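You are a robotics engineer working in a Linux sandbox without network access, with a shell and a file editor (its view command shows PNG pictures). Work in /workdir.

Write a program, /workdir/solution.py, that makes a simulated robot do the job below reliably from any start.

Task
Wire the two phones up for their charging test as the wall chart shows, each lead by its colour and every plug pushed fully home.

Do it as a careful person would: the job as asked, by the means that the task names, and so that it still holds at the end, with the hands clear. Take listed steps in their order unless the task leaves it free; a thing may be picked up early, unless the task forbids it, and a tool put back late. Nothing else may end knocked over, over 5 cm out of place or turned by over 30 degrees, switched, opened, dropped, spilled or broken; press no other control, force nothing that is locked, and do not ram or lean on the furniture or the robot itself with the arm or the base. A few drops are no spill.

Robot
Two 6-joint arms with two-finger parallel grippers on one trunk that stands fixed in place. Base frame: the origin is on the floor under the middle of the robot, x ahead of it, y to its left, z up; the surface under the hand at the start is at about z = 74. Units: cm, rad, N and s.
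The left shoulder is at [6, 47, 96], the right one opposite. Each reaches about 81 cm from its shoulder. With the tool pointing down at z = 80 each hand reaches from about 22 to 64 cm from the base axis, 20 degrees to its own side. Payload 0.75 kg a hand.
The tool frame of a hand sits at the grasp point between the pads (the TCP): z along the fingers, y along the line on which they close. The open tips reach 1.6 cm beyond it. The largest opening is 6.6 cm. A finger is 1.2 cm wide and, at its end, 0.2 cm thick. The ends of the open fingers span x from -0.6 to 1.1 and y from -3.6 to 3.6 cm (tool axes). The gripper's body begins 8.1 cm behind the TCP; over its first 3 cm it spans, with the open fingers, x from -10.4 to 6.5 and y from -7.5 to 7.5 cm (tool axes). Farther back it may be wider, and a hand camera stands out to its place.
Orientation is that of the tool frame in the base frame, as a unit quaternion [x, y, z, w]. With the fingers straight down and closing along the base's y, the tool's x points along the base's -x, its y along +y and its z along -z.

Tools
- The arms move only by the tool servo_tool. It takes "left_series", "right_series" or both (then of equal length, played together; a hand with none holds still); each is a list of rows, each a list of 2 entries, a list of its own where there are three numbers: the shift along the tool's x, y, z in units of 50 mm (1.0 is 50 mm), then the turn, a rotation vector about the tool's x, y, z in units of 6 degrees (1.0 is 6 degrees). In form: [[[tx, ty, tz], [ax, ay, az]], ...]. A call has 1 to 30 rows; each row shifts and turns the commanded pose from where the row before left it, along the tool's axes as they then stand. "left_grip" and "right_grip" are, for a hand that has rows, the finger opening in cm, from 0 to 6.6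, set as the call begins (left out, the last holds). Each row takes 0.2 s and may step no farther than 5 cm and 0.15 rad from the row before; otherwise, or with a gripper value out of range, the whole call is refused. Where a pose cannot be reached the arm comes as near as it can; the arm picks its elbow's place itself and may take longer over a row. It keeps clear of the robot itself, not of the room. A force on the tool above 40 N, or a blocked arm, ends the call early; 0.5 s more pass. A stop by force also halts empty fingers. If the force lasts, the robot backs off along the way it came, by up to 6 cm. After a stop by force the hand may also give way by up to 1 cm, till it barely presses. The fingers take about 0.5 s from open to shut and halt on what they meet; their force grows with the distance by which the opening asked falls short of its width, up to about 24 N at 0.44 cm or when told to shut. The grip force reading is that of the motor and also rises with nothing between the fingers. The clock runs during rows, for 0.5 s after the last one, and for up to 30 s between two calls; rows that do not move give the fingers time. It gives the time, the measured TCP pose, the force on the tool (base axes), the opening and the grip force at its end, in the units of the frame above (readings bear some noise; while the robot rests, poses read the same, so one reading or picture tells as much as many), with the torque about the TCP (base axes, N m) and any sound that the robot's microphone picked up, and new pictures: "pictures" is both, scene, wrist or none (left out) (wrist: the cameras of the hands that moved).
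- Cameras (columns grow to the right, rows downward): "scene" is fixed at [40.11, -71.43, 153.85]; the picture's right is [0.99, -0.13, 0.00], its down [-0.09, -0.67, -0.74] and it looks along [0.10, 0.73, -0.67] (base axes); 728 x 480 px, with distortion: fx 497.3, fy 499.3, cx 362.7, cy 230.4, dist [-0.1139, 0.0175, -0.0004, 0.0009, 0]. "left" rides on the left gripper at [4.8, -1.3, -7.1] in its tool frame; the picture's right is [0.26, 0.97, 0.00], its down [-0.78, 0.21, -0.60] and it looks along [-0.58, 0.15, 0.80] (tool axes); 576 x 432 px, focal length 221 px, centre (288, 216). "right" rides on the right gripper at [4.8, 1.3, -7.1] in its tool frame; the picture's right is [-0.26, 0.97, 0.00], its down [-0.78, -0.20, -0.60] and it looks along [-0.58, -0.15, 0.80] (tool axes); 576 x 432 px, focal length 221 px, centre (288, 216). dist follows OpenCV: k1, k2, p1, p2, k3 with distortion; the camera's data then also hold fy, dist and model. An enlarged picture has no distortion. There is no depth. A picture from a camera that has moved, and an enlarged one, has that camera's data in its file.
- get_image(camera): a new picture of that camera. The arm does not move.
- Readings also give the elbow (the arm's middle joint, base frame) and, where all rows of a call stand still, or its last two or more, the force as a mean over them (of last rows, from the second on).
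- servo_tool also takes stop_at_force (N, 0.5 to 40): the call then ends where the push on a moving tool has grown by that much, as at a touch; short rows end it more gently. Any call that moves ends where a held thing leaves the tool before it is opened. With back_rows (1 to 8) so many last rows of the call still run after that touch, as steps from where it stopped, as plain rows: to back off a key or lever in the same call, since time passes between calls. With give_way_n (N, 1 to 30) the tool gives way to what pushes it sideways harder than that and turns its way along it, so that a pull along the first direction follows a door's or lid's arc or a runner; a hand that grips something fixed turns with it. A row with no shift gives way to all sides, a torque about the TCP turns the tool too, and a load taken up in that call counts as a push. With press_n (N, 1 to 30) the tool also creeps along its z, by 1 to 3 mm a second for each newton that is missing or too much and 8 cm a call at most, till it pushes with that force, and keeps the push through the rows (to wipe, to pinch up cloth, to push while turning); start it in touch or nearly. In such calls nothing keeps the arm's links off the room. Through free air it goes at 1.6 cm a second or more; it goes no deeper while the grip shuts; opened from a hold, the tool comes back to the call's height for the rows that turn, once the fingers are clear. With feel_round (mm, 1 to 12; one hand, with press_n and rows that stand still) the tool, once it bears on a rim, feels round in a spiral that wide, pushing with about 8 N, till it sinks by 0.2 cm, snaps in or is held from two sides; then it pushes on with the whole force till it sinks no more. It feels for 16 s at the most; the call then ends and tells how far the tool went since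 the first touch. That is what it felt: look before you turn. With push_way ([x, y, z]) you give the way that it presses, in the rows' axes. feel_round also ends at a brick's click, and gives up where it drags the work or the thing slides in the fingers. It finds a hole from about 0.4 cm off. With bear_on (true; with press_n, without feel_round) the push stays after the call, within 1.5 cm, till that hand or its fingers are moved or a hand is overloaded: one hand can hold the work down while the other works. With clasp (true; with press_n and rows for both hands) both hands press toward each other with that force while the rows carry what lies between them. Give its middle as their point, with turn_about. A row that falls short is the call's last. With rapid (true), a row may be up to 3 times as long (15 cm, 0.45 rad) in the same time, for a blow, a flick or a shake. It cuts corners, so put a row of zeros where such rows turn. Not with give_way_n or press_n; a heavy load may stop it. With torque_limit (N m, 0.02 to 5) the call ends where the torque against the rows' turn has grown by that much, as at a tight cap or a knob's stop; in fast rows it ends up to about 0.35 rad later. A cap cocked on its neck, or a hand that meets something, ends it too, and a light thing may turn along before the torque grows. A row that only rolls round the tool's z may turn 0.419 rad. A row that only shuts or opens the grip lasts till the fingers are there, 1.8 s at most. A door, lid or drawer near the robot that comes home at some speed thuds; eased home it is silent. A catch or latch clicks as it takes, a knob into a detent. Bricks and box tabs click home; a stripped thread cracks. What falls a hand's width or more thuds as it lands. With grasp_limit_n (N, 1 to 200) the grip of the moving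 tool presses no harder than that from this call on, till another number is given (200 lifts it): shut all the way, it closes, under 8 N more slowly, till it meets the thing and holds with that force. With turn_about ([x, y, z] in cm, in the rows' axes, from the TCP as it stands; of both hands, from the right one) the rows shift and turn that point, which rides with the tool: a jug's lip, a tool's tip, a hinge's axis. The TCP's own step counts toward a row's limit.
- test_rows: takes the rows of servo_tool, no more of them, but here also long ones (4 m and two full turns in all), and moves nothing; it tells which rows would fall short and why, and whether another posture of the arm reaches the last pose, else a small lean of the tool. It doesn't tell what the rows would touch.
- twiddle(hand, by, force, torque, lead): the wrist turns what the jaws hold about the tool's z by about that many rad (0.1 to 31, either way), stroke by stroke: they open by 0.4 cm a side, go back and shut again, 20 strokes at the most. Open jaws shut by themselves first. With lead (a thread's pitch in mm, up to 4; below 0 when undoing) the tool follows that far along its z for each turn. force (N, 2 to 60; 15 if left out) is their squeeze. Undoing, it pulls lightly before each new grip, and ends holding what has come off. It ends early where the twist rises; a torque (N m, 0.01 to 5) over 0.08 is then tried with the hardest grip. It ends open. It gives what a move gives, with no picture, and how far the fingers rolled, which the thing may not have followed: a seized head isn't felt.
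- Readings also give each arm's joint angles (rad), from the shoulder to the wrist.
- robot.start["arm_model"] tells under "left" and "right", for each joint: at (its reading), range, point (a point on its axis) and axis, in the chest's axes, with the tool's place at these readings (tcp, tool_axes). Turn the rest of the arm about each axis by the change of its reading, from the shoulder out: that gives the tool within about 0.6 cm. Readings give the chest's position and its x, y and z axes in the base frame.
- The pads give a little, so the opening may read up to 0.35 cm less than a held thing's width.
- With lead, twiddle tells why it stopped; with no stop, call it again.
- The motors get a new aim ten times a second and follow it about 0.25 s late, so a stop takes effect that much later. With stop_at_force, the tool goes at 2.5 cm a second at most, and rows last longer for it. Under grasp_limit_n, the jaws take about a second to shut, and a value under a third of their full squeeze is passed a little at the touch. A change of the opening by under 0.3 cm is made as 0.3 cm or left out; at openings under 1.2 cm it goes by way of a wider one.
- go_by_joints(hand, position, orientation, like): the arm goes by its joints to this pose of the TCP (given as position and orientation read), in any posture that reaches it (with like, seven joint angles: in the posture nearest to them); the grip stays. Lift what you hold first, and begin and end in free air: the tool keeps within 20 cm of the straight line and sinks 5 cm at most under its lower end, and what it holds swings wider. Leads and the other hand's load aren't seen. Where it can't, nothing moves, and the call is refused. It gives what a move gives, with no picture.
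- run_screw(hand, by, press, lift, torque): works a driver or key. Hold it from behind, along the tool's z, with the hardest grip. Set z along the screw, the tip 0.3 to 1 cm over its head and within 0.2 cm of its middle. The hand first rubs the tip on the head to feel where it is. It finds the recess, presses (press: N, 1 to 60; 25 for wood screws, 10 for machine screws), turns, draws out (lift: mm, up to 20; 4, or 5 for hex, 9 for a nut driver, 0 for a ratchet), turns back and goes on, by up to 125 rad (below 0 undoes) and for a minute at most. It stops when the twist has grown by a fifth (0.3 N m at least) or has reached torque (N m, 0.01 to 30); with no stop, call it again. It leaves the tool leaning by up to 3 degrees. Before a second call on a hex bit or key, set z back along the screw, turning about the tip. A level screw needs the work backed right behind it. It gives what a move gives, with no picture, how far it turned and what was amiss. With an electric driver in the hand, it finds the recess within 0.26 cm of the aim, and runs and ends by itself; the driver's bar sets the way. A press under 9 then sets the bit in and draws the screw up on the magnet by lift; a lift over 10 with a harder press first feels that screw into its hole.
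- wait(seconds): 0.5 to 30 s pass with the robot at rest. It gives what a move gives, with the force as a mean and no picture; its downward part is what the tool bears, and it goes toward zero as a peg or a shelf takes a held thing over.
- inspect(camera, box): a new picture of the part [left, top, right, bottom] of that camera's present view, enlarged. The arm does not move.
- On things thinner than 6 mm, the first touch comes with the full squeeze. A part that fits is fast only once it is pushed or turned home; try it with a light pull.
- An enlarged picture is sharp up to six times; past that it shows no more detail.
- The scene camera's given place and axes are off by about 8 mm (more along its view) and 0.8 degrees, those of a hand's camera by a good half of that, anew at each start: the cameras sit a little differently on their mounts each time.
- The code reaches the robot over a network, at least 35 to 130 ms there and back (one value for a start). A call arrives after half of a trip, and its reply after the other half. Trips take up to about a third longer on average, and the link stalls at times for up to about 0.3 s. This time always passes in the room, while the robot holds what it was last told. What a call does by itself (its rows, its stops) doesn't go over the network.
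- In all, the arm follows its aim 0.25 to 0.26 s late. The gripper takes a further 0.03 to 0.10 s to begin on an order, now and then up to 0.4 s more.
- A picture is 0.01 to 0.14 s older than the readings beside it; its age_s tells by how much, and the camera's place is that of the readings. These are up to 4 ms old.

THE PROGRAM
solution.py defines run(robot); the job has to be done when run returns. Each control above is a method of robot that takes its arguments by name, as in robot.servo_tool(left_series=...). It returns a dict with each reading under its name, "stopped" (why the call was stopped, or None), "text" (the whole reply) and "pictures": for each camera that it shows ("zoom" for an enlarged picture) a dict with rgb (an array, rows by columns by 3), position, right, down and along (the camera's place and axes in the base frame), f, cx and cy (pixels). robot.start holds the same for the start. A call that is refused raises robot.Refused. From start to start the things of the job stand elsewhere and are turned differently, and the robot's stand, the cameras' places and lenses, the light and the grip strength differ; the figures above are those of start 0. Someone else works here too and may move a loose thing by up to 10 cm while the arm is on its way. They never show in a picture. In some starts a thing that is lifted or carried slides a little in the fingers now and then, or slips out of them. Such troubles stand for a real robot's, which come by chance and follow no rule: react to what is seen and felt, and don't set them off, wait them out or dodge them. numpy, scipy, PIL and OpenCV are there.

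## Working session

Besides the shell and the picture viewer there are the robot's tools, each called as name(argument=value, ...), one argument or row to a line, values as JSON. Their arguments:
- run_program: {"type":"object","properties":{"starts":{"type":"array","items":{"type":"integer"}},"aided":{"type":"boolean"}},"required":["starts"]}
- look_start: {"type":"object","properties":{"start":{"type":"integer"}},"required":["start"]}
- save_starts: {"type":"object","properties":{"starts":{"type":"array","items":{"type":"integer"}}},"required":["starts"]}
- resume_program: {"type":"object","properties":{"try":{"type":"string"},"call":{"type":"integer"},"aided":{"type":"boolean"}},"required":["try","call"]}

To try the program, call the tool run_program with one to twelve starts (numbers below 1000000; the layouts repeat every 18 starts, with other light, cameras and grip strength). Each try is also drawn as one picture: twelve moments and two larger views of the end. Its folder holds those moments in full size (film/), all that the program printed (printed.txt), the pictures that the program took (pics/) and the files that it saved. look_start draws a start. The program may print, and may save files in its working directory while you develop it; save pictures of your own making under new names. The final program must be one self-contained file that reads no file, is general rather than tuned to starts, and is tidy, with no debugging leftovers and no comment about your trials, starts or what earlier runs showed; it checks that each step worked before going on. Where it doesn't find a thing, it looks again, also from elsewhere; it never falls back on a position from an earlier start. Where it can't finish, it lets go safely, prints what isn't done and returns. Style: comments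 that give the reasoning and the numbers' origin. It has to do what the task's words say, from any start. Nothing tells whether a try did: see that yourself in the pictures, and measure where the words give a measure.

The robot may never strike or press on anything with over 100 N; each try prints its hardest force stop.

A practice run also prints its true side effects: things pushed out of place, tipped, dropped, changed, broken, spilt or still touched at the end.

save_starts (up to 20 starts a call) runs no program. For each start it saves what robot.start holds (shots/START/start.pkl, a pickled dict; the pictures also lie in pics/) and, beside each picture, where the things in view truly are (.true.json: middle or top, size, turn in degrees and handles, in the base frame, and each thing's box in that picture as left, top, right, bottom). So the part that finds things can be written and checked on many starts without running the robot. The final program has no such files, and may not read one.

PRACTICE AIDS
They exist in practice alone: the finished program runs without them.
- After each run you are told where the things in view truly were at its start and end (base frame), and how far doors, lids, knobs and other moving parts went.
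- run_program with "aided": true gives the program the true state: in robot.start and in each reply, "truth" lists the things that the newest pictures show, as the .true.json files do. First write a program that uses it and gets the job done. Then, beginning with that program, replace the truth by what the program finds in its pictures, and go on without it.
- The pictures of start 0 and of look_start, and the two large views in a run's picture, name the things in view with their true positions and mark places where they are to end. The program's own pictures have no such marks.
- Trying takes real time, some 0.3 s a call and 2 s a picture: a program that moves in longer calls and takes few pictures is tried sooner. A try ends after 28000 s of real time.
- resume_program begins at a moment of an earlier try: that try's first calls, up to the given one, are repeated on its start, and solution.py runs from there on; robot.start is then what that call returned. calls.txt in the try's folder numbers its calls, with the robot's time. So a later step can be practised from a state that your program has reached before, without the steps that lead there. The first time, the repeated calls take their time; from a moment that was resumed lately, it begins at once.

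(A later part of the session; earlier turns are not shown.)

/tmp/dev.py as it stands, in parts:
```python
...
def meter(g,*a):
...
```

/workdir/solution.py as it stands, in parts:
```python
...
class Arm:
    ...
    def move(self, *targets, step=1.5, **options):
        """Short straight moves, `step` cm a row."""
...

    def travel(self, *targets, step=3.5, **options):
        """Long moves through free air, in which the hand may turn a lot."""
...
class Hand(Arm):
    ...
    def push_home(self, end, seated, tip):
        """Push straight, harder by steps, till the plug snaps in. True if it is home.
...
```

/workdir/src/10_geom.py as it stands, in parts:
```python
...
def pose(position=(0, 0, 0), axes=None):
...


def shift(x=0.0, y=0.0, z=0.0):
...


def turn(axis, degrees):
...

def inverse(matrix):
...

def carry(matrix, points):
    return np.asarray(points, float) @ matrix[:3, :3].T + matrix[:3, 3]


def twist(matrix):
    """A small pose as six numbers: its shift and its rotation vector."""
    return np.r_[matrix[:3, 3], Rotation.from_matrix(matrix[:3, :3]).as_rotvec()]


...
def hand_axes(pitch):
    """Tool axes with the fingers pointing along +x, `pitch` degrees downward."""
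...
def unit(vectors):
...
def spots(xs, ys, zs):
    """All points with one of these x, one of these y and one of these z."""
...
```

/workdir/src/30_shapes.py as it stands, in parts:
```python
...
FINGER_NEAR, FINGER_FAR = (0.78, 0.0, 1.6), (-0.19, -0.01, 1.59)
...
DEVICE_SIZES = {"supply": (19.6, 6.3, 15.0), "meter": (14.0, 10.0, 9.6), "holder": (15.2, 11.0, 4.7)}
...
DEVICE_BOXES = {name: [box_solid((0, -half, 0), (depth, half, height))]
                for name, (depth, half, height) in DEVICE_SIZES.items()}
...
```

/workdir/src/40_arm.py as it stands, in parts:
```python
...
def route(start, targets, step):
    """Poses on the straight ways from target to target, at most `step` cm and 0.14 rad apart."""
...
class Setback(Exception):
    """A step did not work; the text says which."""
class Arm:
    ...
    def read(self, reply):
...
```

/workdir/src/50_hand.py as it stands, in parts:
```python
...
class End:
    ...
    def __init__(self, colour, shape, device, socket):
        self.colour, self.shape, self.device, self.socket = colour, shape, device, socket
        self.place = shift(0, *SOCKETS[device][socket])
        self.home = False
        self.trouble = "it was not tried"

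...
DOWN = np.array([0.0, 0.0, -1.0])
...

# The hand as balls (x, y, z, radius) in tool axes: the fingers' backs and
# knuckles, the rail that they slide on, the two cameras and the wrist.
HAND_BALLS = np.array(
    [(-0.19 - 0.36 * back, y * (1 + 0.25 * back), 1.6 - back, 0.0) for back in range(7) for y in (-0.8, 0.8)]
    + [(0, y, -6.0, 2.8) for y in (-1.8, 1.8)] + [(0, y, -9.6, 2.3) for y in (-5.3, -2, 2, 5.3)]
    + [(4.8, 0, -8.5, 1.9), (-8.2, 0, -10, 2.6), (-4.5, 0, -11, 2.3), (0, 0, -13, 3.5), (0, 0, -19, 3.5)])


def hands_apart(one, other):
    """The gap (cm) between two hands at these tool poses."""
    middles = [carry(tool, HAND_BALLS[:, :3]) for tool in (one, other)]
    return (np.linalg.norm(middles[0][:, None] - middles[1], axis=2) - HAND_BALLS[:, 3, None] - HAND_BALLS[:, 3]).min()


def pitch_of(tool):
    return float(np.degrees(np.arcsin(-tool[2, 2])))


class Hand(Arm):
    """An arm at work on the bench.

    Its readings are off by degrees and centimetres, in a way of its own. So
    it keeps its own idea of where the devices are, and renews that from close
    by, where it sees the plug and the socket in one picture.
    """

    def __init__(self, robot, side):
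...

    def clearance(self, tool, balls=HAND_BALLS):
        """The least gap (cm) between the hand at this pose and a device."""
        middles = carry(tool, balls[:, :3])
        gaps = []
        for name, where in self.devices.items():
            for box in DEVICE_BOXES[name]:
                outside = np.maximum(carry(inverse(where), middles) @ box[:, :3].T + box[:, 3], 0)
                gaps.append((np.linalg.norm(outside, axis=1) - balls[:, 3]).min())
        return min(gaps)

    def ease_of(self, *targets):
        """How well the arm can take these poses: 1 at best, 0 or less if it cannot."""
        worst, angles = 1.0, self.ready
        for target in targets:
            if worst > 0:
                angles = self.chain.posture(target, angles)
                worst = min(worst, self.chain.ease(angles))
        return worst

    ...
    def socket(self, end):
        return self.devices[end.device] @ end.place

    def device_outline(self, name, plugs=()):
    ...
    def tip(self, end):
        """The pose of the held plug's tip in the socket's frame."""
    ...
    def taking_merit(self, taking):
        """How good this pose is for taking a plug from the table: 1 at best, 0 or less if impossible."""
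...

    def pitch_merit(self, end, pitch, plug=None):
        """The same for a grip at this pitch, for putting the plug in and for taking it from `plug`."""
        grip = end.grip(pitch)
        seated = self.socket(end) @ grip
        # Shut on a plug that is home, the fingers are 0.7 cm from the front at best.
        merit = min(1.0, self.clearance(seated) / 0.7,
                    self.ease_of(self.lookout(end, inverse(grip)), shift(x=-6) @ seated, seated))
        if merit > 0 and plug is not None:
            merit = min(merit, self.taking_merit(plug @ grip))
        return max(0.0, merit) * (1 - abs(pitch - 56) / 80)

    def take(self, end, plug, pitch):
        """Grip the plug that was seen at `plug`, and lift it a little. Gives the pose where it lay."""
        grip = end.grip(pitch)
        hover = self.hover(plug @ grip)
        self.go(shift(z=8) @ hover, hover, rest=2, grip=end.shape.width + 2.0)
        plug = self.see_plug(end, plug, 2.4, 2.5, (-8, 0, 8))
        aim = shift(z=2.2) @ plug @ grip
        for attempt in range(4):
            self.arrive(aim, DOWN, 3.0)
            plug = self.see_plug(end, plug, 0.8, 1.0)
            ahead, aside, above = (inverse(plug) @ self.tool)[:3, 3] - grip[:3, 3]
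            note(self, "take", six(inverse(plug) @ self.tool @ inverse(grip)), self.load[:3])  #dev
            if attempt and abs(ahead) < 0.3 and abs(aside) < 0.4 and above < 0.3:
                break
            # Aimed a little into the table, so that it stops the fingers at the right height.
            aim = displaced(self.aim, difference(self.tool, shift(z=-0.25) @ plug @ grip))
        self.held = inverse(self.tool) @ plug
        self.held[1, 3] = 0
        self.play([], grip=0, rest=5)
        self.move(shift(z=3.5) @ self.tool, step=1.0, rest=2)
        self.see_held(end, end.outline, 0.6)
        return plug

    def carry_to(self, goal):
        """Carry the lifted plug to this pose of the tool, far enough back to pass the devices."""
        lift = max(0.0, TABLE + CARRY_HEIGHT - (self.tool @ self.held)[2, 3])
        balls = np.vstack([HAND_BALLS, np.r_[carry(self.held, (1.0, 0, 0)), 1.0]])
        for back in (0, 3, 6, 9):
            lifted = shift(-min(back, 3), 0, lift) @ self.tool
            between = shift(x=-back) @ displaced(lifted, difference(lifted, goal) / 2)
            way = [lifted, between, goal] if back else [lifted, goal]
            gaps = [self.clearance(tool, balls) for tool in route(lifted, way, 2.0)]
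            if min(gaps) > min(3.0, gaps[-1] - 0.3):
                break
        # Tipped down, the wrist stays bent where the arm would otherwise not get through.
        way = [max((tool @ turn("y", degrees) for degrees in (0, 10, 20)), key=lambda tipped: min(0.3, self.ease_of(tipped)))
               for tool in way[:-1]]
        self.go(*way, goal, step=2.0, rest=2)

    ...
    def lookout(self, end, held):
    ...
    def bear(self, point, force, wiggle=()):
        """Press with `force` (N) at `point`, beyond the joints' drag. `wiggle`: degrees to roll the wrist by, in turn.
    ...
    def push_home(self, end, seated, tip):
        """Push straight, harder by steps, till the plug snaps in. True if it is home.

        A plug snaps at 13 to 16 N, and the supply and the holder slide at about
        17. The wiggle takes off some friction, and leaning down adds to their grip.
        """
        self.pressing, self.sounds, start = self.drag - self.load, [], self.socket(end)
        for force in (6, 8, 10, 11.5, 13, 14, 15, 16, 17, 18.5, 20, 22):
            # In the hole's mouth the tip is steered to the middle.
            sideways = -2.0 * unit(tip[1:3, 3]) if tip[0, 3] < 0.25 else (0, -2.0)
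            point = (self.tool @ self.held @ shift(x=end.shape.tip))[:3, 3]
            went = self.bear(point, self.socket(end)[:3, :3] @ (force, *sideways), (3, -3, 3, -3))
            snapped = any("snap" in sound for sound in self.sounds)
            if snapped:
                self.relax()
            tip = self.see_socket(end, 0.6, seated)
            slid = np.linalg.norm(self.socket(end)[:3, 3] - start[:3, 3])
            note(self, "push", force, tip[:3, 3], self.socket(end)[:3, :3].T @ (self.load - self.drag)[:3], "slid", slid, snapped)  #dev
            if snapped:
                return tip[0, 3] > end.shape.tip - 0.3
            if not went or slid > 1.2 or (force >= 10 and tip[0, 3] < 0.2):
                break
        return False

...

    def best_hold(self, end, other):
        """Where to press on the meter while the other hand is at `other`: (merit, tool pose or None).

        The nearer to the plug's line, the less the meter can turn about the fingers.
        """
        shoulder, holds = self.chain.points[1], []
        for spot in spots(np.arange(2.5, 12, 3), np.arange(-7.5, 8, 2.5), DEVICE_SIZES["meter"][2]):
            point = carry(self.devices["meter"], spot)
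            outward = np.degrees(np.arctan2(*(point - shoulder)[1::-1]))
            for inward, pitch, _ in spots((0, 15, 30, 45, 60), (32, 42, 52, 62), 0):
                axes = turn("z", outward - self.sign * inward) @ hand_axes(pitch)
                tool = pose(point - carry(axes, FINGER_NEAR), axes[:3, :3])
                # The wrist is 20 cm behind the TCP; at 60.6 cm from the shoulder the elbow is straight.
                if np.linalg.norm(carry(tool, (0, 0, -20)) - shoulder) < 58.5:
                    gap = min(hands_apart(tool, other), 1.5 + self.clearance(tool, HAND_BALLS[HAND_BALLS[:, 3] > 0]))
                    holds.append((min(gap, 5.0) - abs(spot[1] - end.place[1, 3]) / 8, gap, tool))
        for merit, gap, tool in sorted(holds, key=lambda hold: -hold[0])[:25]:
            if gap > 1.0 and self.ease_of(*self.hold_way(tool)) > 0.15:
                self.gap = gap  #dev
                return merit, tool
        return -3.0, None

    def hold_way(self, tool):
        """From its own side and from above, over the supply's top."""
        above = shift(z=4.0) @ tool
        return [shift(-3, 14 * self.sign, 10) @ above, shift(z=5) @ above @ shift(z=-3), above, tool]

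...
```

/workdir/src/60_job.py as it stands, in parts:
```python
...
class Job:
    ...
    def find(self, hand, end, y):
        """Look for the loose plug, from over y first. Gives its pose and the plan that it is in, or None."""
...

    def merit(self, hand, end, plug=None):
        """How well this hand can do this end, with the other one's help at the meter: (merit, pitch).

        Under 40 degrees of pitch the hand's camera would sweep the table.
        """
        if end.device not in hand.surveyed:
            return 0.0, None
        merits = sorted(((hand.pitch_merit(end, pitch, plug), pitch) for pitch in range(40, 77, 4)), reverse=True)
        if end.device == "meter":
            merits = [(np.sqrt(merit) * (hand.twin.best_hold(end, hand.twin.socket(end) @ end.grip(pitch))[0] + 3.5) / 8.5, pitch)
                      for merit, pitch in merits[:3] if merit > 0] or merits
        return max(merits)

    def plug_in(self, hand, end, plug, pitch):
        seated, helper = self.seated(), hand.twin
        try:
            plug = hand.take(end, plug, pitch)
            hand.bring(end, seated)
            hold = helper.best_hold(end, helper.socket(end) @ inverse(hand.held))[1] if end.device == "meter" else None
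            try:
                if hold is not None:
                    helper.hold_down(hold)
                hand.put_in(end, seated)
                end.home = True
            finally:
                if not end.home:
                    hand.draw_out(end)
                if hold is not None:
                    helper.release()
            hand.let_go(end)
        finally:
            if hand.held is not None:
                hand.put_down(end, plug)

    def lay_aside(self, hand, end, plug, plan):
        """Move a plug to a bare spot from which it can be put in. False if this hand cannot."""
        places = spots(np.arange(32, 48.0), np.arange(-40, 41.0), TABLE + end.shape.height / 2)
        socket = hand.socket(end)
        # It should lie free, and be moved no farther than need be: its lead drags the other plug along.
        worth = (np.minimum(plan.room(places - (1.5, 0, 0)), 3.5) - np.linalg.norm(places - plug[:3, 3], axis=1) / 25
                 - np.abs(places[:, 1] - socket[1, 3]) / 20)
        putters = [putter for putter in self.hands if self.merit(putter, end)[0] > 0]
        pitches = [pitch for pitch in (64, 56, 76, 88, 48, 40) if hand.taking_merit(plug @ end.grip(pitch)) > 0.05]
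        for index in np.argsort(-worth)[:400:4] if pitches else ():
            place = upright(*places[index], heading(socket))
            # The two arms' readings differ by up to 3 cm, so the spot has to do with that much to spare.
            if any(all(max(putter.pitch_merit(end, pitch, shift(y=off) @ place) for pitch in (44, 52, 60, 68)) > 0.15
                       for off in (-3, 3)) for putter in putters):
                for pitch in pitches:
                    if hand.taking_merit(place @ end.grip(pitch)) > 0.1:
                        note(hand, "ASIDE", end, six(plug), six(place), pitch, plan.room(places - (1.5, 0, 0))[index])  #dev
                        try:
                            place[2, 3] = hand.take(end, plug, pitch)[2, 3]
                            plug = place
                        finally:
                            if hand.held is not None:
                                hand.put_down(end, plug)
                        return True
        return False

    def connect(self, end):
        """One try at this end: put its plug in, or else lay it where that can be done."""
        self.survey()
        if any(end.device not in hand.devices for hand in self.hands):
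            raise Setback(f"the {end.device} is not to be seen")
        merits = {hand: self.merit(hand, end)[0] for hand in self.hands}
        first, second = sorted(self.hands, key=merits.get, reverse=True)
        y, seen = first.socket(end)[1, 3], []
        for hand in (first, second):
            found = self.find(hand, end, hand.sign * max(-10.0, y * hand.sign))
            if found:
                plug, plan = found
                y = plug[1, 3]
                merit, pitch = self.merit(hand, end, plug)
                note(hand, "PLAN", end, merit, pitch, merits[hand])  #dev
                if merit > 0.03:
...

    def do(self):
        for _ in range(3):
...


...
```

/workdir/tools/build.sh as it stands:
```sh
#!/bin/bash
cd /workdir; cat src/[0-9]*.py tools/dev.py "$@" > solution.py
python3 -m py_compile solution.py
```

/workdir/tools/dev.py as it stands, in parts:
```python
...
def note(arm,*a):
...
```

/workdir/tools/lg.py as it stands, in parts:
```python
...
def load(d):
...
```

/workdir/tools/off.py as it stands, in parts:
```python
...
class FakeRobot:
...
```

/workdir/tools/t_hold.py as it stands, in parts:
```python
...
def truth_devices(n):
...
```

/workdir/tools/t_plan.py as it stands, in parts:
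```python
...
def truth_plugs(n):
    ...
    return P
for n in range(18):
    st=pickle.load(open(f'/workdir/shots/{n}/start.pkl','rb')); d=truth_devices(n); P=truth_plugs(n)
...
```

View /workdir/view/a.png

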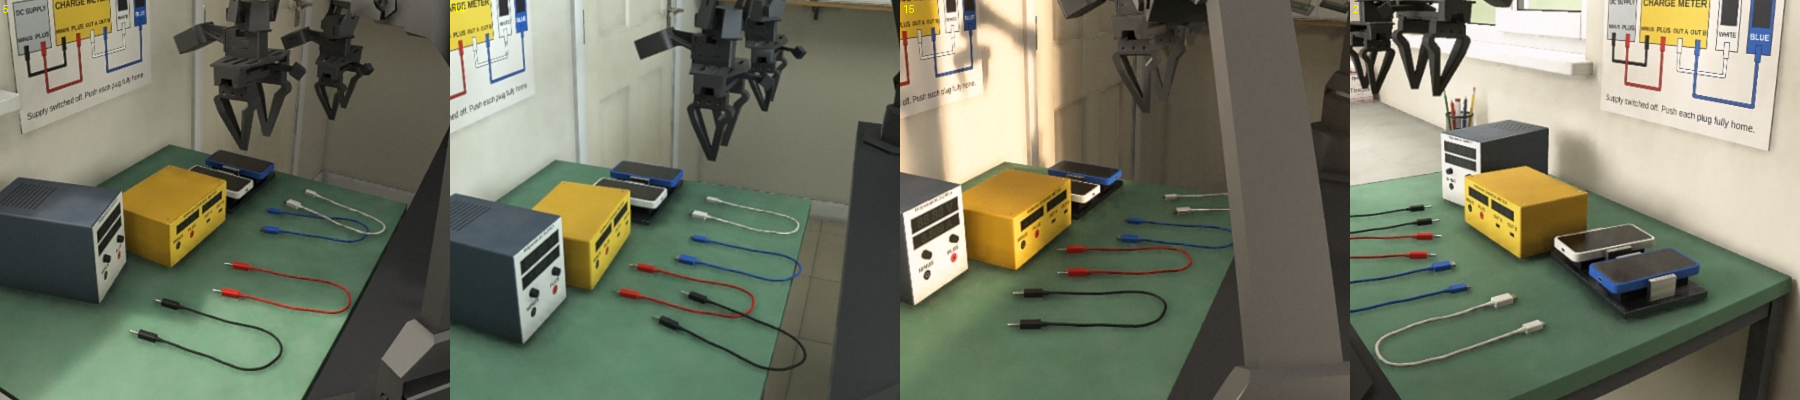

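```bash
cd /workdir; python3 - <<'EOF'
s=open('src/10_geom.py').read()
s=s.replace('''def carry(matrix, points):
    return np.asarray(points, float) @ matrix[:3, :3].T + matrix[:3, 3]
''','''def carry(matrix, points):
    return np.asarray(points, float) @ matrix[:3, :3].T + matrix[:3, 3]


def carry_all(matrices, points):
    """A list of points as each of many poses carries it."""
    return points @ np.swapaxes(matrices[..., :3, :3], -1, -2) + matrices[..., None, :3, 3]
''')
open('src/10_geom.py','w').write(s)

s=open('src/50_hand.py').read()
s=s.replace('''        self.home = False
''','''        self.roll = 0  # degrees: a round pin goes in at any roll, which frees the hand to lean sideways
        self.home = False
''')
a=s.index("# The hand as balls"); b=s.index("class Hand(Arm):")
s=s[:a]+'''# The hand as balls (x, y, z, radius) in tool axes: the fingers' backs and
# knuckles, the rail that they slide on, the two cameras and the wrist.
HAND_BALLS = np.array(
    [(-0.19 - 0.36 * back, y * (1 + 0.25 * back), 1.6 - back, 0.0) for back in range(7) for y in (-0.8, 0.8)]
    + [(x, y, -6.0, 1.9) for x in (-1, 1) for y in (-1.8, 1.8)] + [(0, y, -9.8, 2.2) for y in (-5.4, -2, 2, 5.4)]
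    + [(4.8, 0, -8.5, 1.9), (-8.2, 0, -10, 2.6), (-4.5, 0, -11, 2.3), (0, 0, -13, 3.5), (0, 0, -19, 3.5)])


def hands_apart(tools, other):
    """The gaps (cm) between a hand at each of these poses and the other one."""
    middles = carry_all(tools, HAND_BALLS[:, :3])
    return np.min([np.linalg.norm(middles - middle, axis=-1) - HAND_BALLS[:, 3] - radius
                   for middle, radius in zip(carry(other, HAND_BALLS[:, :3]), HAND_BALLS[:, 3])], axis=(0, -1))


'''+s[b:]
a=s.index("    def clearance(self"); b=s.index("    def ease_of(self")
s=s[:a]+'''    def clearance(self, tools, balls=HAND_BALLS):
        """The least gap (cm) between the hand at this pose, or at each of many, and a device."""
        middles = carry_all(np.asarray(tools), balls[:, :3])
        gaps = []
        for name, where in self.devices.items():
            for box in DEVICE_BOXES[name]:
                outside = np.maximum(carry(inverse(where), middles) @ box[:, :3].T + box[:, 3], 0)
                gaps.append(np.linalg.norm(outside, axis=-1) - balls[:, 3])
        return np.min(gaps, axis=(0, -1))

'''+s[b:]
s=s.replace("        return self.devices[end.device] @ end.place\n","        return self.devices[end.device] @ end.place @ turn(\"x\", end.roll)\n")
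s=s.replace('''            gaps = [self.clearance(tool, balls) for tool in route(lifted, way, 2.0)]
            if min(gaps) >''','''            gaps = self.clearance(route(lifted, way, 2.0), balls)
            if gaps.min() >''')
s=s.replace('''            sideways = -2.0 * unit(tip[1:3, 3]) if tip[0, 3] < 0.25 else (0, -2.0)
            point = (self.tool @ self.held @ shift(x=end.shape.tip))[:3, 3]
            went = self.bear(point, self.socket(end)[:3, :3] @ (force, *sideways), (3, -3, 3, -3))
''','''            axes = self.socket(end)[:3, :3]
            sideways = -axes[:, 1:] @ unit(tip[1:3, 3]) if tip[0, 3] < 0.25 else DOWN
            went = self.bear(carry(self.socket(end), tip[:3, 3]), force * axes[:, 0] + 2.0 * sideways, (3, -3, 3, -3))
''')
a=s.index("    def pitch_merit(self"); b=s.index("    def take(self")
s=s[:a]+'''    def putting_merit(self, end, pitch):
        """The same for putting the plug in with a grip at this pitch. It sits best in the fingers at 56 degrees."""
        grip = end.grip(pitch)
        seated = self.socket(end) @ grip
        # Shut on a plug that is home, the fingers are 0.7 cm from the front at best; the rest should keep 2 cm off.
        merit = min(1.0, self.clearance(seated) / 0.7, self.clearance(shift(x=-2) @ seated, HAND_BALLS[BULKY]) / 2.0)
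        if merit > 0:
            merit = min(merit, self.ease_of(self.lookout(end, inverse(grip)), shift(x=-6) @ seated, seated))
        return max(0.0, merit) * (1 - abs(pitch - 56) / 80) * (1 - abs(end.roll) / 120)

'''+s[b:]
s=s.replace('''(0, 0, -19, 3.5)])
''','''(0, 0, -19, 3.5)])
BULKY = HAND_BALLS[:, 3] > 0
''')
a=s.index("    def best_hold(self"); b=s.index("    def hold_way(self")
s=s[:a]+'''    def holds(self):
        """Tool poses within reach that set the fingers' ends on the meter's top, and their y on the meter."""
        depth, half, height = DEVICE_SIZES["meter"]
        places = spots(np.linspace(2.5, depth - 2, 5), np.linspace(2 - half, half - 2, 9), height)
        points, shoulder = carry(self.devices["meter"], places), self.chain.points[1]
        outward = np.degrees(np.arctan2(*(points.mean(0) - shoulder)[1::-1]))
        tools = []
        for inward, pitch, roll in spots((-15, 0, 15, 30, 45, 60), (20, 30, 42, 55), (-60, -30, 0, 30, 60)):
            axes = turn("z", outward - self.sign * inward) @ hand_axes(pitch) @ turn("z", roll)
            tools += [pose(point, axes[:3, :3]) for point in points - carry(axes, FINGER_NEAR)]
        tools, sides = np.array(tools), np.resize(places[:, 1], len(tools))
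        # The wrist is 20 cm behind the TCP; at 60.6 cm from the shoulder the elbow is straight.
        near = np.linalg.norm(tools[:, :3, 3] - 20 * tools[:, :3, 2] - shoulder, axis=1) < 59
        return tools[near], sides[near]

    def best_hold(self, end, other, holds):
        """Where to press on the meter while the other hand is at `other`: (merit up to 1, tool pose or None).

        The nearer to the plug's line, the less the meter can turn about the fingers.
        """
        tools, sides = holds
        if len(tools):
            gaps = np.minimum(hands_apart(tools, other), 1.5 + self.clearance(tools, HAND_BALLS[BULKY]))
            askew = np.abs(tools[:, 2, 1]) + np.abs(tools[:, 2, 2] + 0.67)
            merits = np.minimum(gaps, 5.0) / 5.0 * (1 - np.abs(sides - end.place[1, 3]) / 50 - askew / 5)
            for index in np.argsort(-merits)[:60]:
                if gaps[index] > 1.0 and self.ease_of(*self.hold_way(tools[index])) > 0.15:
                    self.gap = gaps[index]  #dev
                    return merits[index], tools[index]
        return 0.0, None

'''+s[b:]
open('src/50_hand.py','w').write(s)

s=open('src/60_job.py').read()
a=s.index("    def merit(self"); b=s.index("    def plug_in(self")
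s=s[:a]+'''    def ways(self, hand, end):
        """The ways in which this hand can put this end in, with the other one's help at the meter.

        Each is (merit, pitch, roll), the best first. Under 40 degrees of pitch
        the hand's camera would sweep the table.
        """
        ways, helper = [], hand.twin
        if end.device in hand.surveyed:
            holds = helper.holds() if end.device == "meter" else None
            for end.roll in (0, -15, 15, -30, 30) if end.shape.round else (0,):
                for pitch in range(40, 77, 6):
                    merit = hand.putting_merit(end, pitch)
                    if merit > 0 and holds:
                        merit = np.sqrt(merit) * (0.1 + helper.best_hold(end, helper.socket(end) @ end.grip(pitch), holds)[0])
                    if merit > 0:
                        ways.append((merit, pitch, end.roll))
            end.roll = 0
        return sorted(ways, reverse=True)

    @staticmethod
    def best_way(hand, end, ways, plug):
        """The best of these ways for a plug that lies at `plug`, or one of no merit."""
        takings = {pitch: max(0.0, hand.taking_merit(plug @ end.grip(pitch))) for pitch in {way[1] for way in ways}}
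        return max([(merit * np.sqrt(takings[pitch]), pitch, roll) for merit, pitch, roll in ways], default=(0, 0, 0))

'''+s[b:]
s=s.replace("hold = helper.best_hold(end, helper.socket(end) @ inverse(hand.held))[1] if end.device == \"meter\" else None","""hold = None
            if end.device == "meter":
                hold = helper.best_hold(end, helper.socket(end) @ inverse(hand.held), helper.holds())[1]""")
s=s.replace("def lay_aside(self, hand, end, plug, plan):","def lay_aside(self, hand, end, plug, plan, ways):")
s=s.replace('''        putters = [putter for putter in self.hands if self.merit(putter, end)[0] > 0]
''','''        wanted = 0.6 * max(way[0] for way in sum(ways.values(), []))
''')
s=s.replace('''            if any(all(max(putter.pitch_merit(end, pitch, shift(y=off) @ place) for pitch in (44, 52, 60, 68)) > 0.15
                       for off in (-3, 3)) for putter in putters):''','''            if any(all(self.best_way(putter, end, ways[putter][:6], shift(y=off) @ place)[0] > wanted for off in (-3, 3))
                   for putter in self.hands):''')
a=s.index("        merits = {hand: self.merit"); b=s.index("    def do(self):")
s=s[:a]+'''        ways = {hand: self.ways(hand, end) for hand in self.hands}
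        first, second = sorted(self.hands, key=ways.get, reverse=True)
        if not ways[first]:
            raise Setback("the socket cannot be reached")
        # A way that is far worse than the best one is not worth the move that it saves.
        wanted = 0.4 * ways[first][0][0]
        y, seen = first.socket(end)[1, 3], False
        for hand in (first, second):
            found = self.find(hand, end, hand.sign * max(-10.0, y * hand.sign))
            if found:
                plug, plan = found
                y, seen = plug[1, 3], True
                merit, pitch, roll = self.best_way(hand, end, ways[hand], plug)
                note(hand, "PLAN", end, merit, pitch, roll, wanted)  #dev
                if merit > wanted:
                    end.roll = roll
                    return self.plug_in(hand, end, plug, pitch)
                if hand is second or self.best_way(second, end, ways[second], plug)[0] <= wanted:
                    if self.lay_aside(hand, end, plug, plan, ways):
                        return None
        raise Setback("the plug cannot be reached" if seen else "the plug is not to be seen")

'''+s[b:]
open('src/60_job.py','w').write(s)

s=open('tools/t_plan.py').read()
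s=s[:s.index("for n in range(18):")]+'''
def devs(n):
    d=truth_devices(n); d.setdefault('holder',d['meter']@shift(1,-23.5,0)); return d
for n in range(18):
    st=pickle.load(open(f'/workdir/shots/{n}/start.pkl','rb')); d=devs(n); P=truth_plugs(n)
    J=Job(FakeRobot(st)); out=f'{n:2d}'; t0=time.time()
    for h in J.hands: h.devices=d; h.surveyed=set(d)
    for e in J.ends:
        ps=list(P.get(f'{e.colour} {e.shape.name.lower()} plug',{}).values())
        W={h:J.ways(h,e) for h in J.hands}; h=max(J.hands,key=W.get)
        if not W[h]: out+=' | NONE'; continue
        m,p,r=W[h][0]; top=m; tag='?'
        if ps:
            plug=max(ps,key=lambda p:p[1,3]*(1 if e.device=='supply' else -1))
            B={k:J.best_way(k,e,W[k],plug) for k in J.hands}; tag='*'
            for k in (h,h.twin):
                if B[k][0]>.4*top: h=k; m,p,r=B[k]; tag=''; break
        out+=f" | {tag}{h.side[0].upper()}{m:.1f} {p}"+(f"/{r}" if r else '')
        if e.device=='meter':
            e.roll=r; h.twin.gap=-9; h.twin.best_hold(e,h.socket(e)@e.grip(p),h.twin.holds()); out+=f" g{h.twin.gap:.0f}"
    print(out,f'{time.time()-t0:.0f}s')
'''
open('tools/t_plan.py','w').write(s)
EOF
tools/build.sh; python3 tools/t_plan.py
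```

```text
 0 | *L0.9 46 | L0.8 52 g5 | L0.9 52 | L0.9 58 g5 | R0.9 52 g5 | R0.9 58 | R0.5 40 g5 | R1.0 58 9s
 1 | L0.8 46/15 | L0.8 58 g6 | L0.8 46 | L0.5 58 g5 | R0.8 52 g5 | R0.8 64 | *L1.0 52 g6 | R0.9 52 7s
 2 | L0.9 52 | L0.9 52/-15 g5 | L0.7 46/-15 | L0.7 52/-30 g6 | R0.8 52 g5 | R0.9 46 | R0.7 52 g5 | R0.7 58 9s
 3 | L0.6 58 | L0.8 52 g5 | L0.8 46 | L0.8 46 g5 | L0.5 46 g5 | R1.0 58 | *L0.9 52 g5 | R1.0 58 5s
 4 | L0.5 52 | L0.8 52 g5 | L0.9 52 | L0.7 52 g5 | L0.6 46 g4 | R1.0 58 | *L0.9 52 g5 | R1.0 58 4s
 5 | L0.9 52 | L0.8 58 g5 | L0.6 52/-15 | L0.9 58 g5 | L0.4 58 g4 | R1.0 58 | *L1.0 52 g6 | R1.0 58 5s
 6 | L0.8 52 | L0.9 52 g5 | L0.8 52 | R0.7 40/30 g5 | R0.9 58 g5 | R0.9 46 | R0.4 58 g5 | R0.5 76 11s
 7 | L0.9 52 | L0.9 52 g5 | L0.8 52 | R0.5 40/15 g3 | R0.8 52 g5 | R0.7 70 | R0.7 40 g3 | R0.9 58 10s
 8 | L0.9 52 | L0.8 52 g5 | L0.9 52 | L0.9 58 g6 | R0.5 52 g5 | R1.0 58 | R0.4 40 g4 | R1.0 58 5s
 9 | L0.7 52 | L0.8 58 g5 | L0.7 52 | L0.9 52 g5 | L0.8 40 g4 | R1.0 58 | *L0.9 52 g5 | R0.8 52 4s
10 | L0.9 52 | L0.6 58/-15 g5 | L0.6 46/-15 | R0.5 40/15 g3 | R0.7 40 g5 | R0.8 70 | R0.4 76 g3 | R0.6 52 6s
11 | L0.9 52 | L0.9 58 g5 | L0.9 52 | L0.5 52/-15 g5 | R0.7 70 g5 | R0.7 70 | R0.8 46 g4 | R0.8 52 11s
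12 | L0.8 46 | L0.9 46/-15 g5 | L0.9 52 | L0.6 52/-30 g5 | R0.7 46 g5 | R0.6 70 | R0.4 52 g4 | R0.5 76 8s
13 | L0.9 52 | L0.9 52 g5 | L0.8 46 | R0.7 46/30 g4 | R0.9 46 g6 | R0.9 46 | R0.8 46 g4 | R1.0 58 10s
14 | L0.6 52/15 | L0.8 52 g5 | L0.8 40 | L0.9 58 g5 | L0.4 40 g2 | R1.0 58 | *L0.9 40 g5 | R1.0 58 2s
15 | L0.9 52 | L0.7 58/-15 g6 | R0.4 52/30 | R0.4 40/15 g3 | R0.8 52 g4 | R0.6 76 | R0.2 64 g2 | R0.7 58 7s
16 | L0.9 52 | L0.9 58 g5 | L0.9 52 | L0.7 64 g6 | R0.8 58 g4 | R1.0 58 | R0.5 46 g4 | R1.0 58 10s
17 | *L0.9 52 | L0.7 70 g5 | L0.9 52 | L0.5 52 g6 | R0.8 46 g5 | R0.9 46 | R0.7 40 g3 | R1.0 58 10s
```

```bash
cd /workdir
python3 -m pyflakes solution.py 2>/dev/null | head
```

```text
(no output)
```

run_program(
  starts=[0],
  aided=true,
)

```text
start 0: the program ran to its end; ended at 912 s after 551 calls; force stops 1, the hardest at 40 N; side effects: none; picture: runs/026_start0/film.png
truly, at the start (base frame, cm): red lead middle [30.4, 6.1, 74.3]; red banana plug middle [41.2, 12.4, 74.5], turned -79.0 degrees; red banana plug middle [42.8, 4.6, 74.5], turned -79.0 degrees; black lead middle [30.4, 30.5, 74.3]; black banana plug middle [42.8, 31.3, 74.5], turned -105.0 degrees; black banana plug middle [40.7, 23.6, 74.5], turned -105.0 degrees; blue lead middle [27.3, -7.2, 74.2]; blue wide usb plug middle [38.7, -3.1, 74.5], turned -90.0 degrees; blue small usb plug middle [38.8, -11.1, 74.4], turned -90.0 degrees; white lead middle [34.9, -19.7, 74.2]; white wide usb plug middle [46.7, -22.2, 74.5], turned -121.0 degrees; white small usb plug middle [42.6, -29.1, 74.4], turned -121.0 degrees; charge meter middle [58.0, 5.5, 78.8], turned -90.0 degrees; bench supply middle [60.4, 25.3, 81.5], turned -92.0 degrees; phone holder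 middle [61.3, -17.6, 76.3], turned -89.0 degrees
truly, at the end (base frame, cm): red lead middle [38.4, 15.8, 76.0]; red banana plug middle [49.6, 22.8, 78.0], turned -92.0 degrees; red banana plug middle [49.9, 8.5, 78.0], turned -90.0 degrees; black lead middle [38.6, 21.0, 76.2]; black banana plug middle [49.8, 28.8, 78.0], turned -93.0 degrees; black banana plug middle [49.9, 13.0, 78.0], turned -90.0 degrees; blue lead middle [40.8, -11.8, 75.2]; blue wide usb plug middle [49.7, -2.0, 78.0], turned -90.0 degrees; blue small usb plug middle [52.4, -23.0, 74.5], turned -115.0 degrees; white lead middle [40.1, -5.8, 76.2]; white wide usb plug middle [49.7, 2.7, 78.0], turned -90.0 degrees; white small usb plug middle [52.2, -12.3, 78.0], turned -88.0 degrees; bench supply middle [60.4, 25.3, 81.5], turned -92.0 degrees
```

```bash
cd /workdir; cat runs/026_start0/printed.txt; grep -vE " (tip|take|held change|plug|loose) " runs/026_start0/notes.txt | cut -c1-150
```

```text
3 R spot meter [51.6   6.04 73.92] [-1.2 -1.6  1.7] 0.97 199
3 R spot holder [ 54.39 -17.38  75.01] [-1.  -0.4  3. ] 0.89 195
6 L spot meter [52.43  5.12 74.59] [ 0.8 -2.5 -1.2] 0.96 198
6 L spot supply [52.43 25.49 75.18] [ 1.4 -2.9 -2.8] 0.9 137
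16 R spot meter [51.55  6.1  73.94] [-1.2 -1.5  1.8] 0.97 199
16 R spot holder [ 54.36 -17.33  75.01] [-1.  -0.4  3. ] 0.91 198
19 L spot meter [52.41  5.14 74.59] [ 0.9 -2.5 -1.1] 0.95 196
19 L spot supply [52.41 25.5  75.2 ] [ 1.4 -2.9 -2.8] 0.89 136
29 R spot meter [51.59  6.09 73.92] [-1.1 -1.6  1.8] 0.97 199
29 R spot holder [ 54.37 -17.34  75.01] [-1.  -0.4  3. ] 0.91 199
32 L spot meter [52.41  5.13 74.61] [ 0.9 -2.5 -1.2] 0.96 198
32 L spot supply [52.42 25.49 75.21] [ 1.4 -2.9 -2.8] 0.89 136
52 R hold touch [-0.86 -0.32 -2.72] [-1.91 -3.01 13.18] 5.62
54 R hold [ 0.86  0.3  -0.28] [-3.72 -3.57 18.05]
60 L SWEEP 0 [-0.86 -0.51] [ 0.39 -0.02 -0.01] [-1.99 -0.05 -0.11]
62 L push 6 [ 0.56  0.02 -0.01] [-4.31 -0.33  2.42] slid 0.02 False
64 L push 8 [0.98 0.   0.02] [-1.94 -2.87 -2.09] slid 0.05 False
66 L push 10 [1.09 0.02 0.01] [-6.87 -2.27 -1.6 ] slid 0.04 False
68 L push 11.5 [ 1.19 -0.01  0.03] [-9.96 -0.94  1.47] slid 0.07 False
70 L push 13 [ 1.27 -0.03 -0.01] [-11.12  -0.67   1.41] slid 0.08 False
   [71] ['heard: snap']
73 L push 14 [1.65 0.01 0.03] [ 3.18 -4.83  1.03] slid 0.09 True
92 L held lost 0.44 22
100 R spot meter [51.58  6.11 73.92] [-1.1 -1.5  1.9] 0.93 192
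100 R spot holder [ 54.44 -17.35  74.94] [-1.1 -0.4  2.9] 0.94 204
103 L spot meter [52.41  5.14 74.58] [ 0.9 -2.5 -1.2] 0.94 194
103 L spot supply [52.44 25.51 75.17] [ 1.4 -2.9 -2.7] 0.9 138
127 L SWEEP 0 [-0.58 -0.81] [ 0.51  0.03 -0.06] [-1.53 -0.12 -0.71]
129 L push 6 [ 0.67  0.01 -0.09] [-2.36 -1.45 -0.15] slid 0.03 False
131 L push 8 [ 0.91  0.03 -0.07] [-1.65 -2.27 -2.76] slid 0.01 False
133 L push 10 [ 1.22  0.05 -0.1 ] [-3.84 -2.5  -1.85] slid 0.04 False
135 L push 11.5 [ 1.28 -0.   -0.09] [-7.72 -0.65 -2.65] slid 0.05 False
137 L push 13 [ 1.42  0.02 -0.07] [-9.86 -1.23  0.33] slid 0.05 False
   [138] ['heard: snap']
140 L push 14 [ 1.68  0.01 -0.07] [ 2.83 -3.47  2.04] slid 0.07 True
162 R hold touch [-0.77 -0.27 -2.38] [-2.87 -2.01 10.7 ] 5.43
164 R hold [ 0.43  0.61 -0.63] [ 0.02  0.14 20.84]
170 L SWEEP 0 [-0.89 -0.46] [ 0.33 -0.03 -0.02] [-1.54  0.25 -0.32]
172 L push 6 [ 0.52  0.01 -0.01] [-3.11 -2.67  1.33] slid 0.06 False
174 L push 8 [ 0.93 -0.01 -0.04] [-2.07 -4.62 -2.12] slid 0.04 False
176 L push 10 [ 1.09  0.   -0.02] [-7.58 -1.07  0.06] slid 0.05 False
178 L push 11.5 [ 1.19 -0.03 -0.04] [-8.41 -2.53 -0.15] slid 0.05 False
   [179] ['heard: snap']
182 L push 13 [ 1.66 -0.01 -0.01] [ 1.51 -1.46 -2.26] slid 0.09 True
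208 L hold touch [-0.85  0.02 -2.2 ] [-2.11  3.06 11.18] 5.28
210 L hold [ 0.86 -0.01 -0.81] [-0.24  1.15 21.38]
216 R SWEEP 0 [ 0.94 -0.35] [0.1  0.08 0.04] [-4.88 -2.5   2.29]
218 R push 6 [0.25 0.07 0.02] [-2.53  6.41  1.43] slid 0.03 False
220 R push 8 [ 0.35  0.   -0.  ] [-4.79  3.47  0.45] slid 0.02 False
222 R push 10 [ 0.43  0.02 -0.  ] [-7.1   3.37  0.43] slid 0.02 False
224 R push 11.5 [0.48 0.03 0.03] [-9.78  1.76  1.19] slid 0.03 False
   [225] ['heard: snap']
228 R push 13 [ 0.9  -0.02 -0.  ] [ 4.1  3.5 -2.1] slid 0.04 True
258 R SWEEP 0 [ 0.58 -0.82] [ 0.23 -0.06  0.04] [-5.26 -1.4   2.08]
260 R push 6 [ 0.31 -0.02 -0.01] [-4.99 -0.18  0.89] slid 0.03 False
262 R push 8 [ 0.38 -0.01  0.  ] [-5.95  1.46  1.06] slid 0.01 False
264 R push 10 [ 0.41  0.   -0.  ] [-7.78  0.52 -0.03] slid 0.02 False
   [265] ['heard: snap']
267 R push 11.5 [ 0.63 -0.01 -0.02] [3.35 2.72 2.27] slid 0.02 True
288 R held lost 0.35 18
295 R spot meter [51.6   6.2  73.86] [-1.  -1.3  2.1] 0.76 157
295 R spot holder [ 54.4  -17.33  74.95] [-1.2 -0.3  3.1] 0.84 183
298 L spot meter [52.41  5.15 74.56] [ 1.1 -2.5 -0.8] 0.79 163
298 L spot supply [52.41 25.49 75.16] [ 1.4 -2.9 -2.8] 0.87 135
   [317] ['stopped in row 1 (right hand): the force on the tool passed its limit at 40 N (the readings are from after the']
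318 R opening 2.0
325 R spot meter [51.62  6.21 73.88] [-1.  -1.3  2.1] 0.76 157
325 R spot holder [ 54.4  -17.31  74.99] [-1.1 -0.3  3.1] 0.83 180
328 L spot meter [52.41  5.12 74.59] [ 1.  -2.5 -0.9] 0.77 159
328 L spot supply [52.35 25.43 75.23] [ 1.4 -2.9 -3. ] 0.84 126
347 R held lost 0.42 32
354 R spot meter [51.71  6.27 73.83] [-0.9 -1.2  2.3] 0.76 156
354 R spot holder [ 54.48 -17.32  74.96] [-1.2 -0.4  3. ] 0.85 186
357 L spot meter [52.41  5.12 74.61] [ 1.1 -2.4 -0.8] 0.79 163
357 L spot supply [52.36 25.41 75.25] [ 1.3 -3.  -3. ] 0.84 125
371 R held lost 0.39 20
378 R spot meter [51.63  6.17 73.85] [-1.  -1.3  2.1] 0.76 157
378 R spot holder [ 54.39 -17.35  74.98] [-1.2 -0.3  3. ] 0.87 190
381 L spot meter [52.42  5.15 74.62] [ 1.1 -2.5 -0.8] 0.81 166
381 L spot supply [52.36 25.45 75.26] [ 1.3 -3.  -3. ] 0.85 128
404 L SWEEP 0 [-0.33 -0.94] [ 0.4   0.01 -0.03] [-2.09 -0.04 -0.85]
406 L push 6 [ 0.6   0.04 -0.05] [-4.09 -1.23  1.08] slid 0.03 False
408 L push 8 [ 0.77  0.01 -0.06] [-2.69 -0.58 -2.18] slid 0.04 False
410 L push 10 [ 1.11  0.04 -0.04] [-4.17 -2.48 -3.14] slid 0.04 False
412 L push 11.5 [ 1.12  0.04 -0.01] [-7.09 -1.01 -0.5 ] slid 0.05 False
414 L push 13 [ 1.2   0.04 -0.02] [-10.09  -0.18   0.42] slid 0.04 False
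416 L push 14 [ 1.3   0.03 -0.02] [-11.55  -0.54  -0.3 ] slid 0.05 False
   [417] ['heard: snap']
419 L push 15 [1.59 0.05 0.02] [ 2.57 -2.08  1.04] slid 0.07 True
   [485] ['heard: pop']
486 R SWEEP 0 [ 0.83 -0.56] [ 0.11  0.03 -0.08] [-6.82 -1.76  1.54]
488 R push 6 [ 0.17 -0.   -0.1 ] [-5.44  0.23 -2.21] slid 0.06 False
490 R push 8 [ 0.22 -0.41 -0.07] [-7.76  0.06 -2.11] slid 0.43 False
492 R push 10 [ 0.3  -0.78 -0.12] [-7.41 -0.33  0.21] slid 0.78 False
494 R push 11.5 [ 0.36 -0.87 -0.08] [-8.81  2.48  1.38] slid 0.85 False
496 R push 13 [ 0.41 -0.93 -0.08] [-11.08   1.15  -0.06] slid 0.9 False
   [497] ['heard: snap']
499 R push 14 [ 0.7  -1.79 -0.05] [4.94 4.46 1.29] slid 1.73 True
524 R hold touch [-0.71 -0.06 -2.45] [-0.66 -0.8  10.55] 5.0
526 R hold [ 0.69  0.09 -0.56] [ 0.64  0.01 19.78]
532 L SWEEP 0 [-0.94 -0.35] [ 0.15 -0.07  0.06] [-3.62  1.96  1.79]
534 L push 6 [ 0.37 -0.19  0.08] [-3.48 -4.98  2.39] slid 0.23 False
536 L push 8 [ 0.42 -0.52  0.04] [-6.84 -1.06  0.75] slid 0.52 False
538 L push 10 [ 0.47 -0.74  0.05] [-4.49 -6.59  2.26] slid 0.74 False
   [539] ['heard: snap']
542 L push 11.5 [ 0.93 -0.98  0.06] [ 4.04 -4.82 -2.25] slid 1.02 True
```

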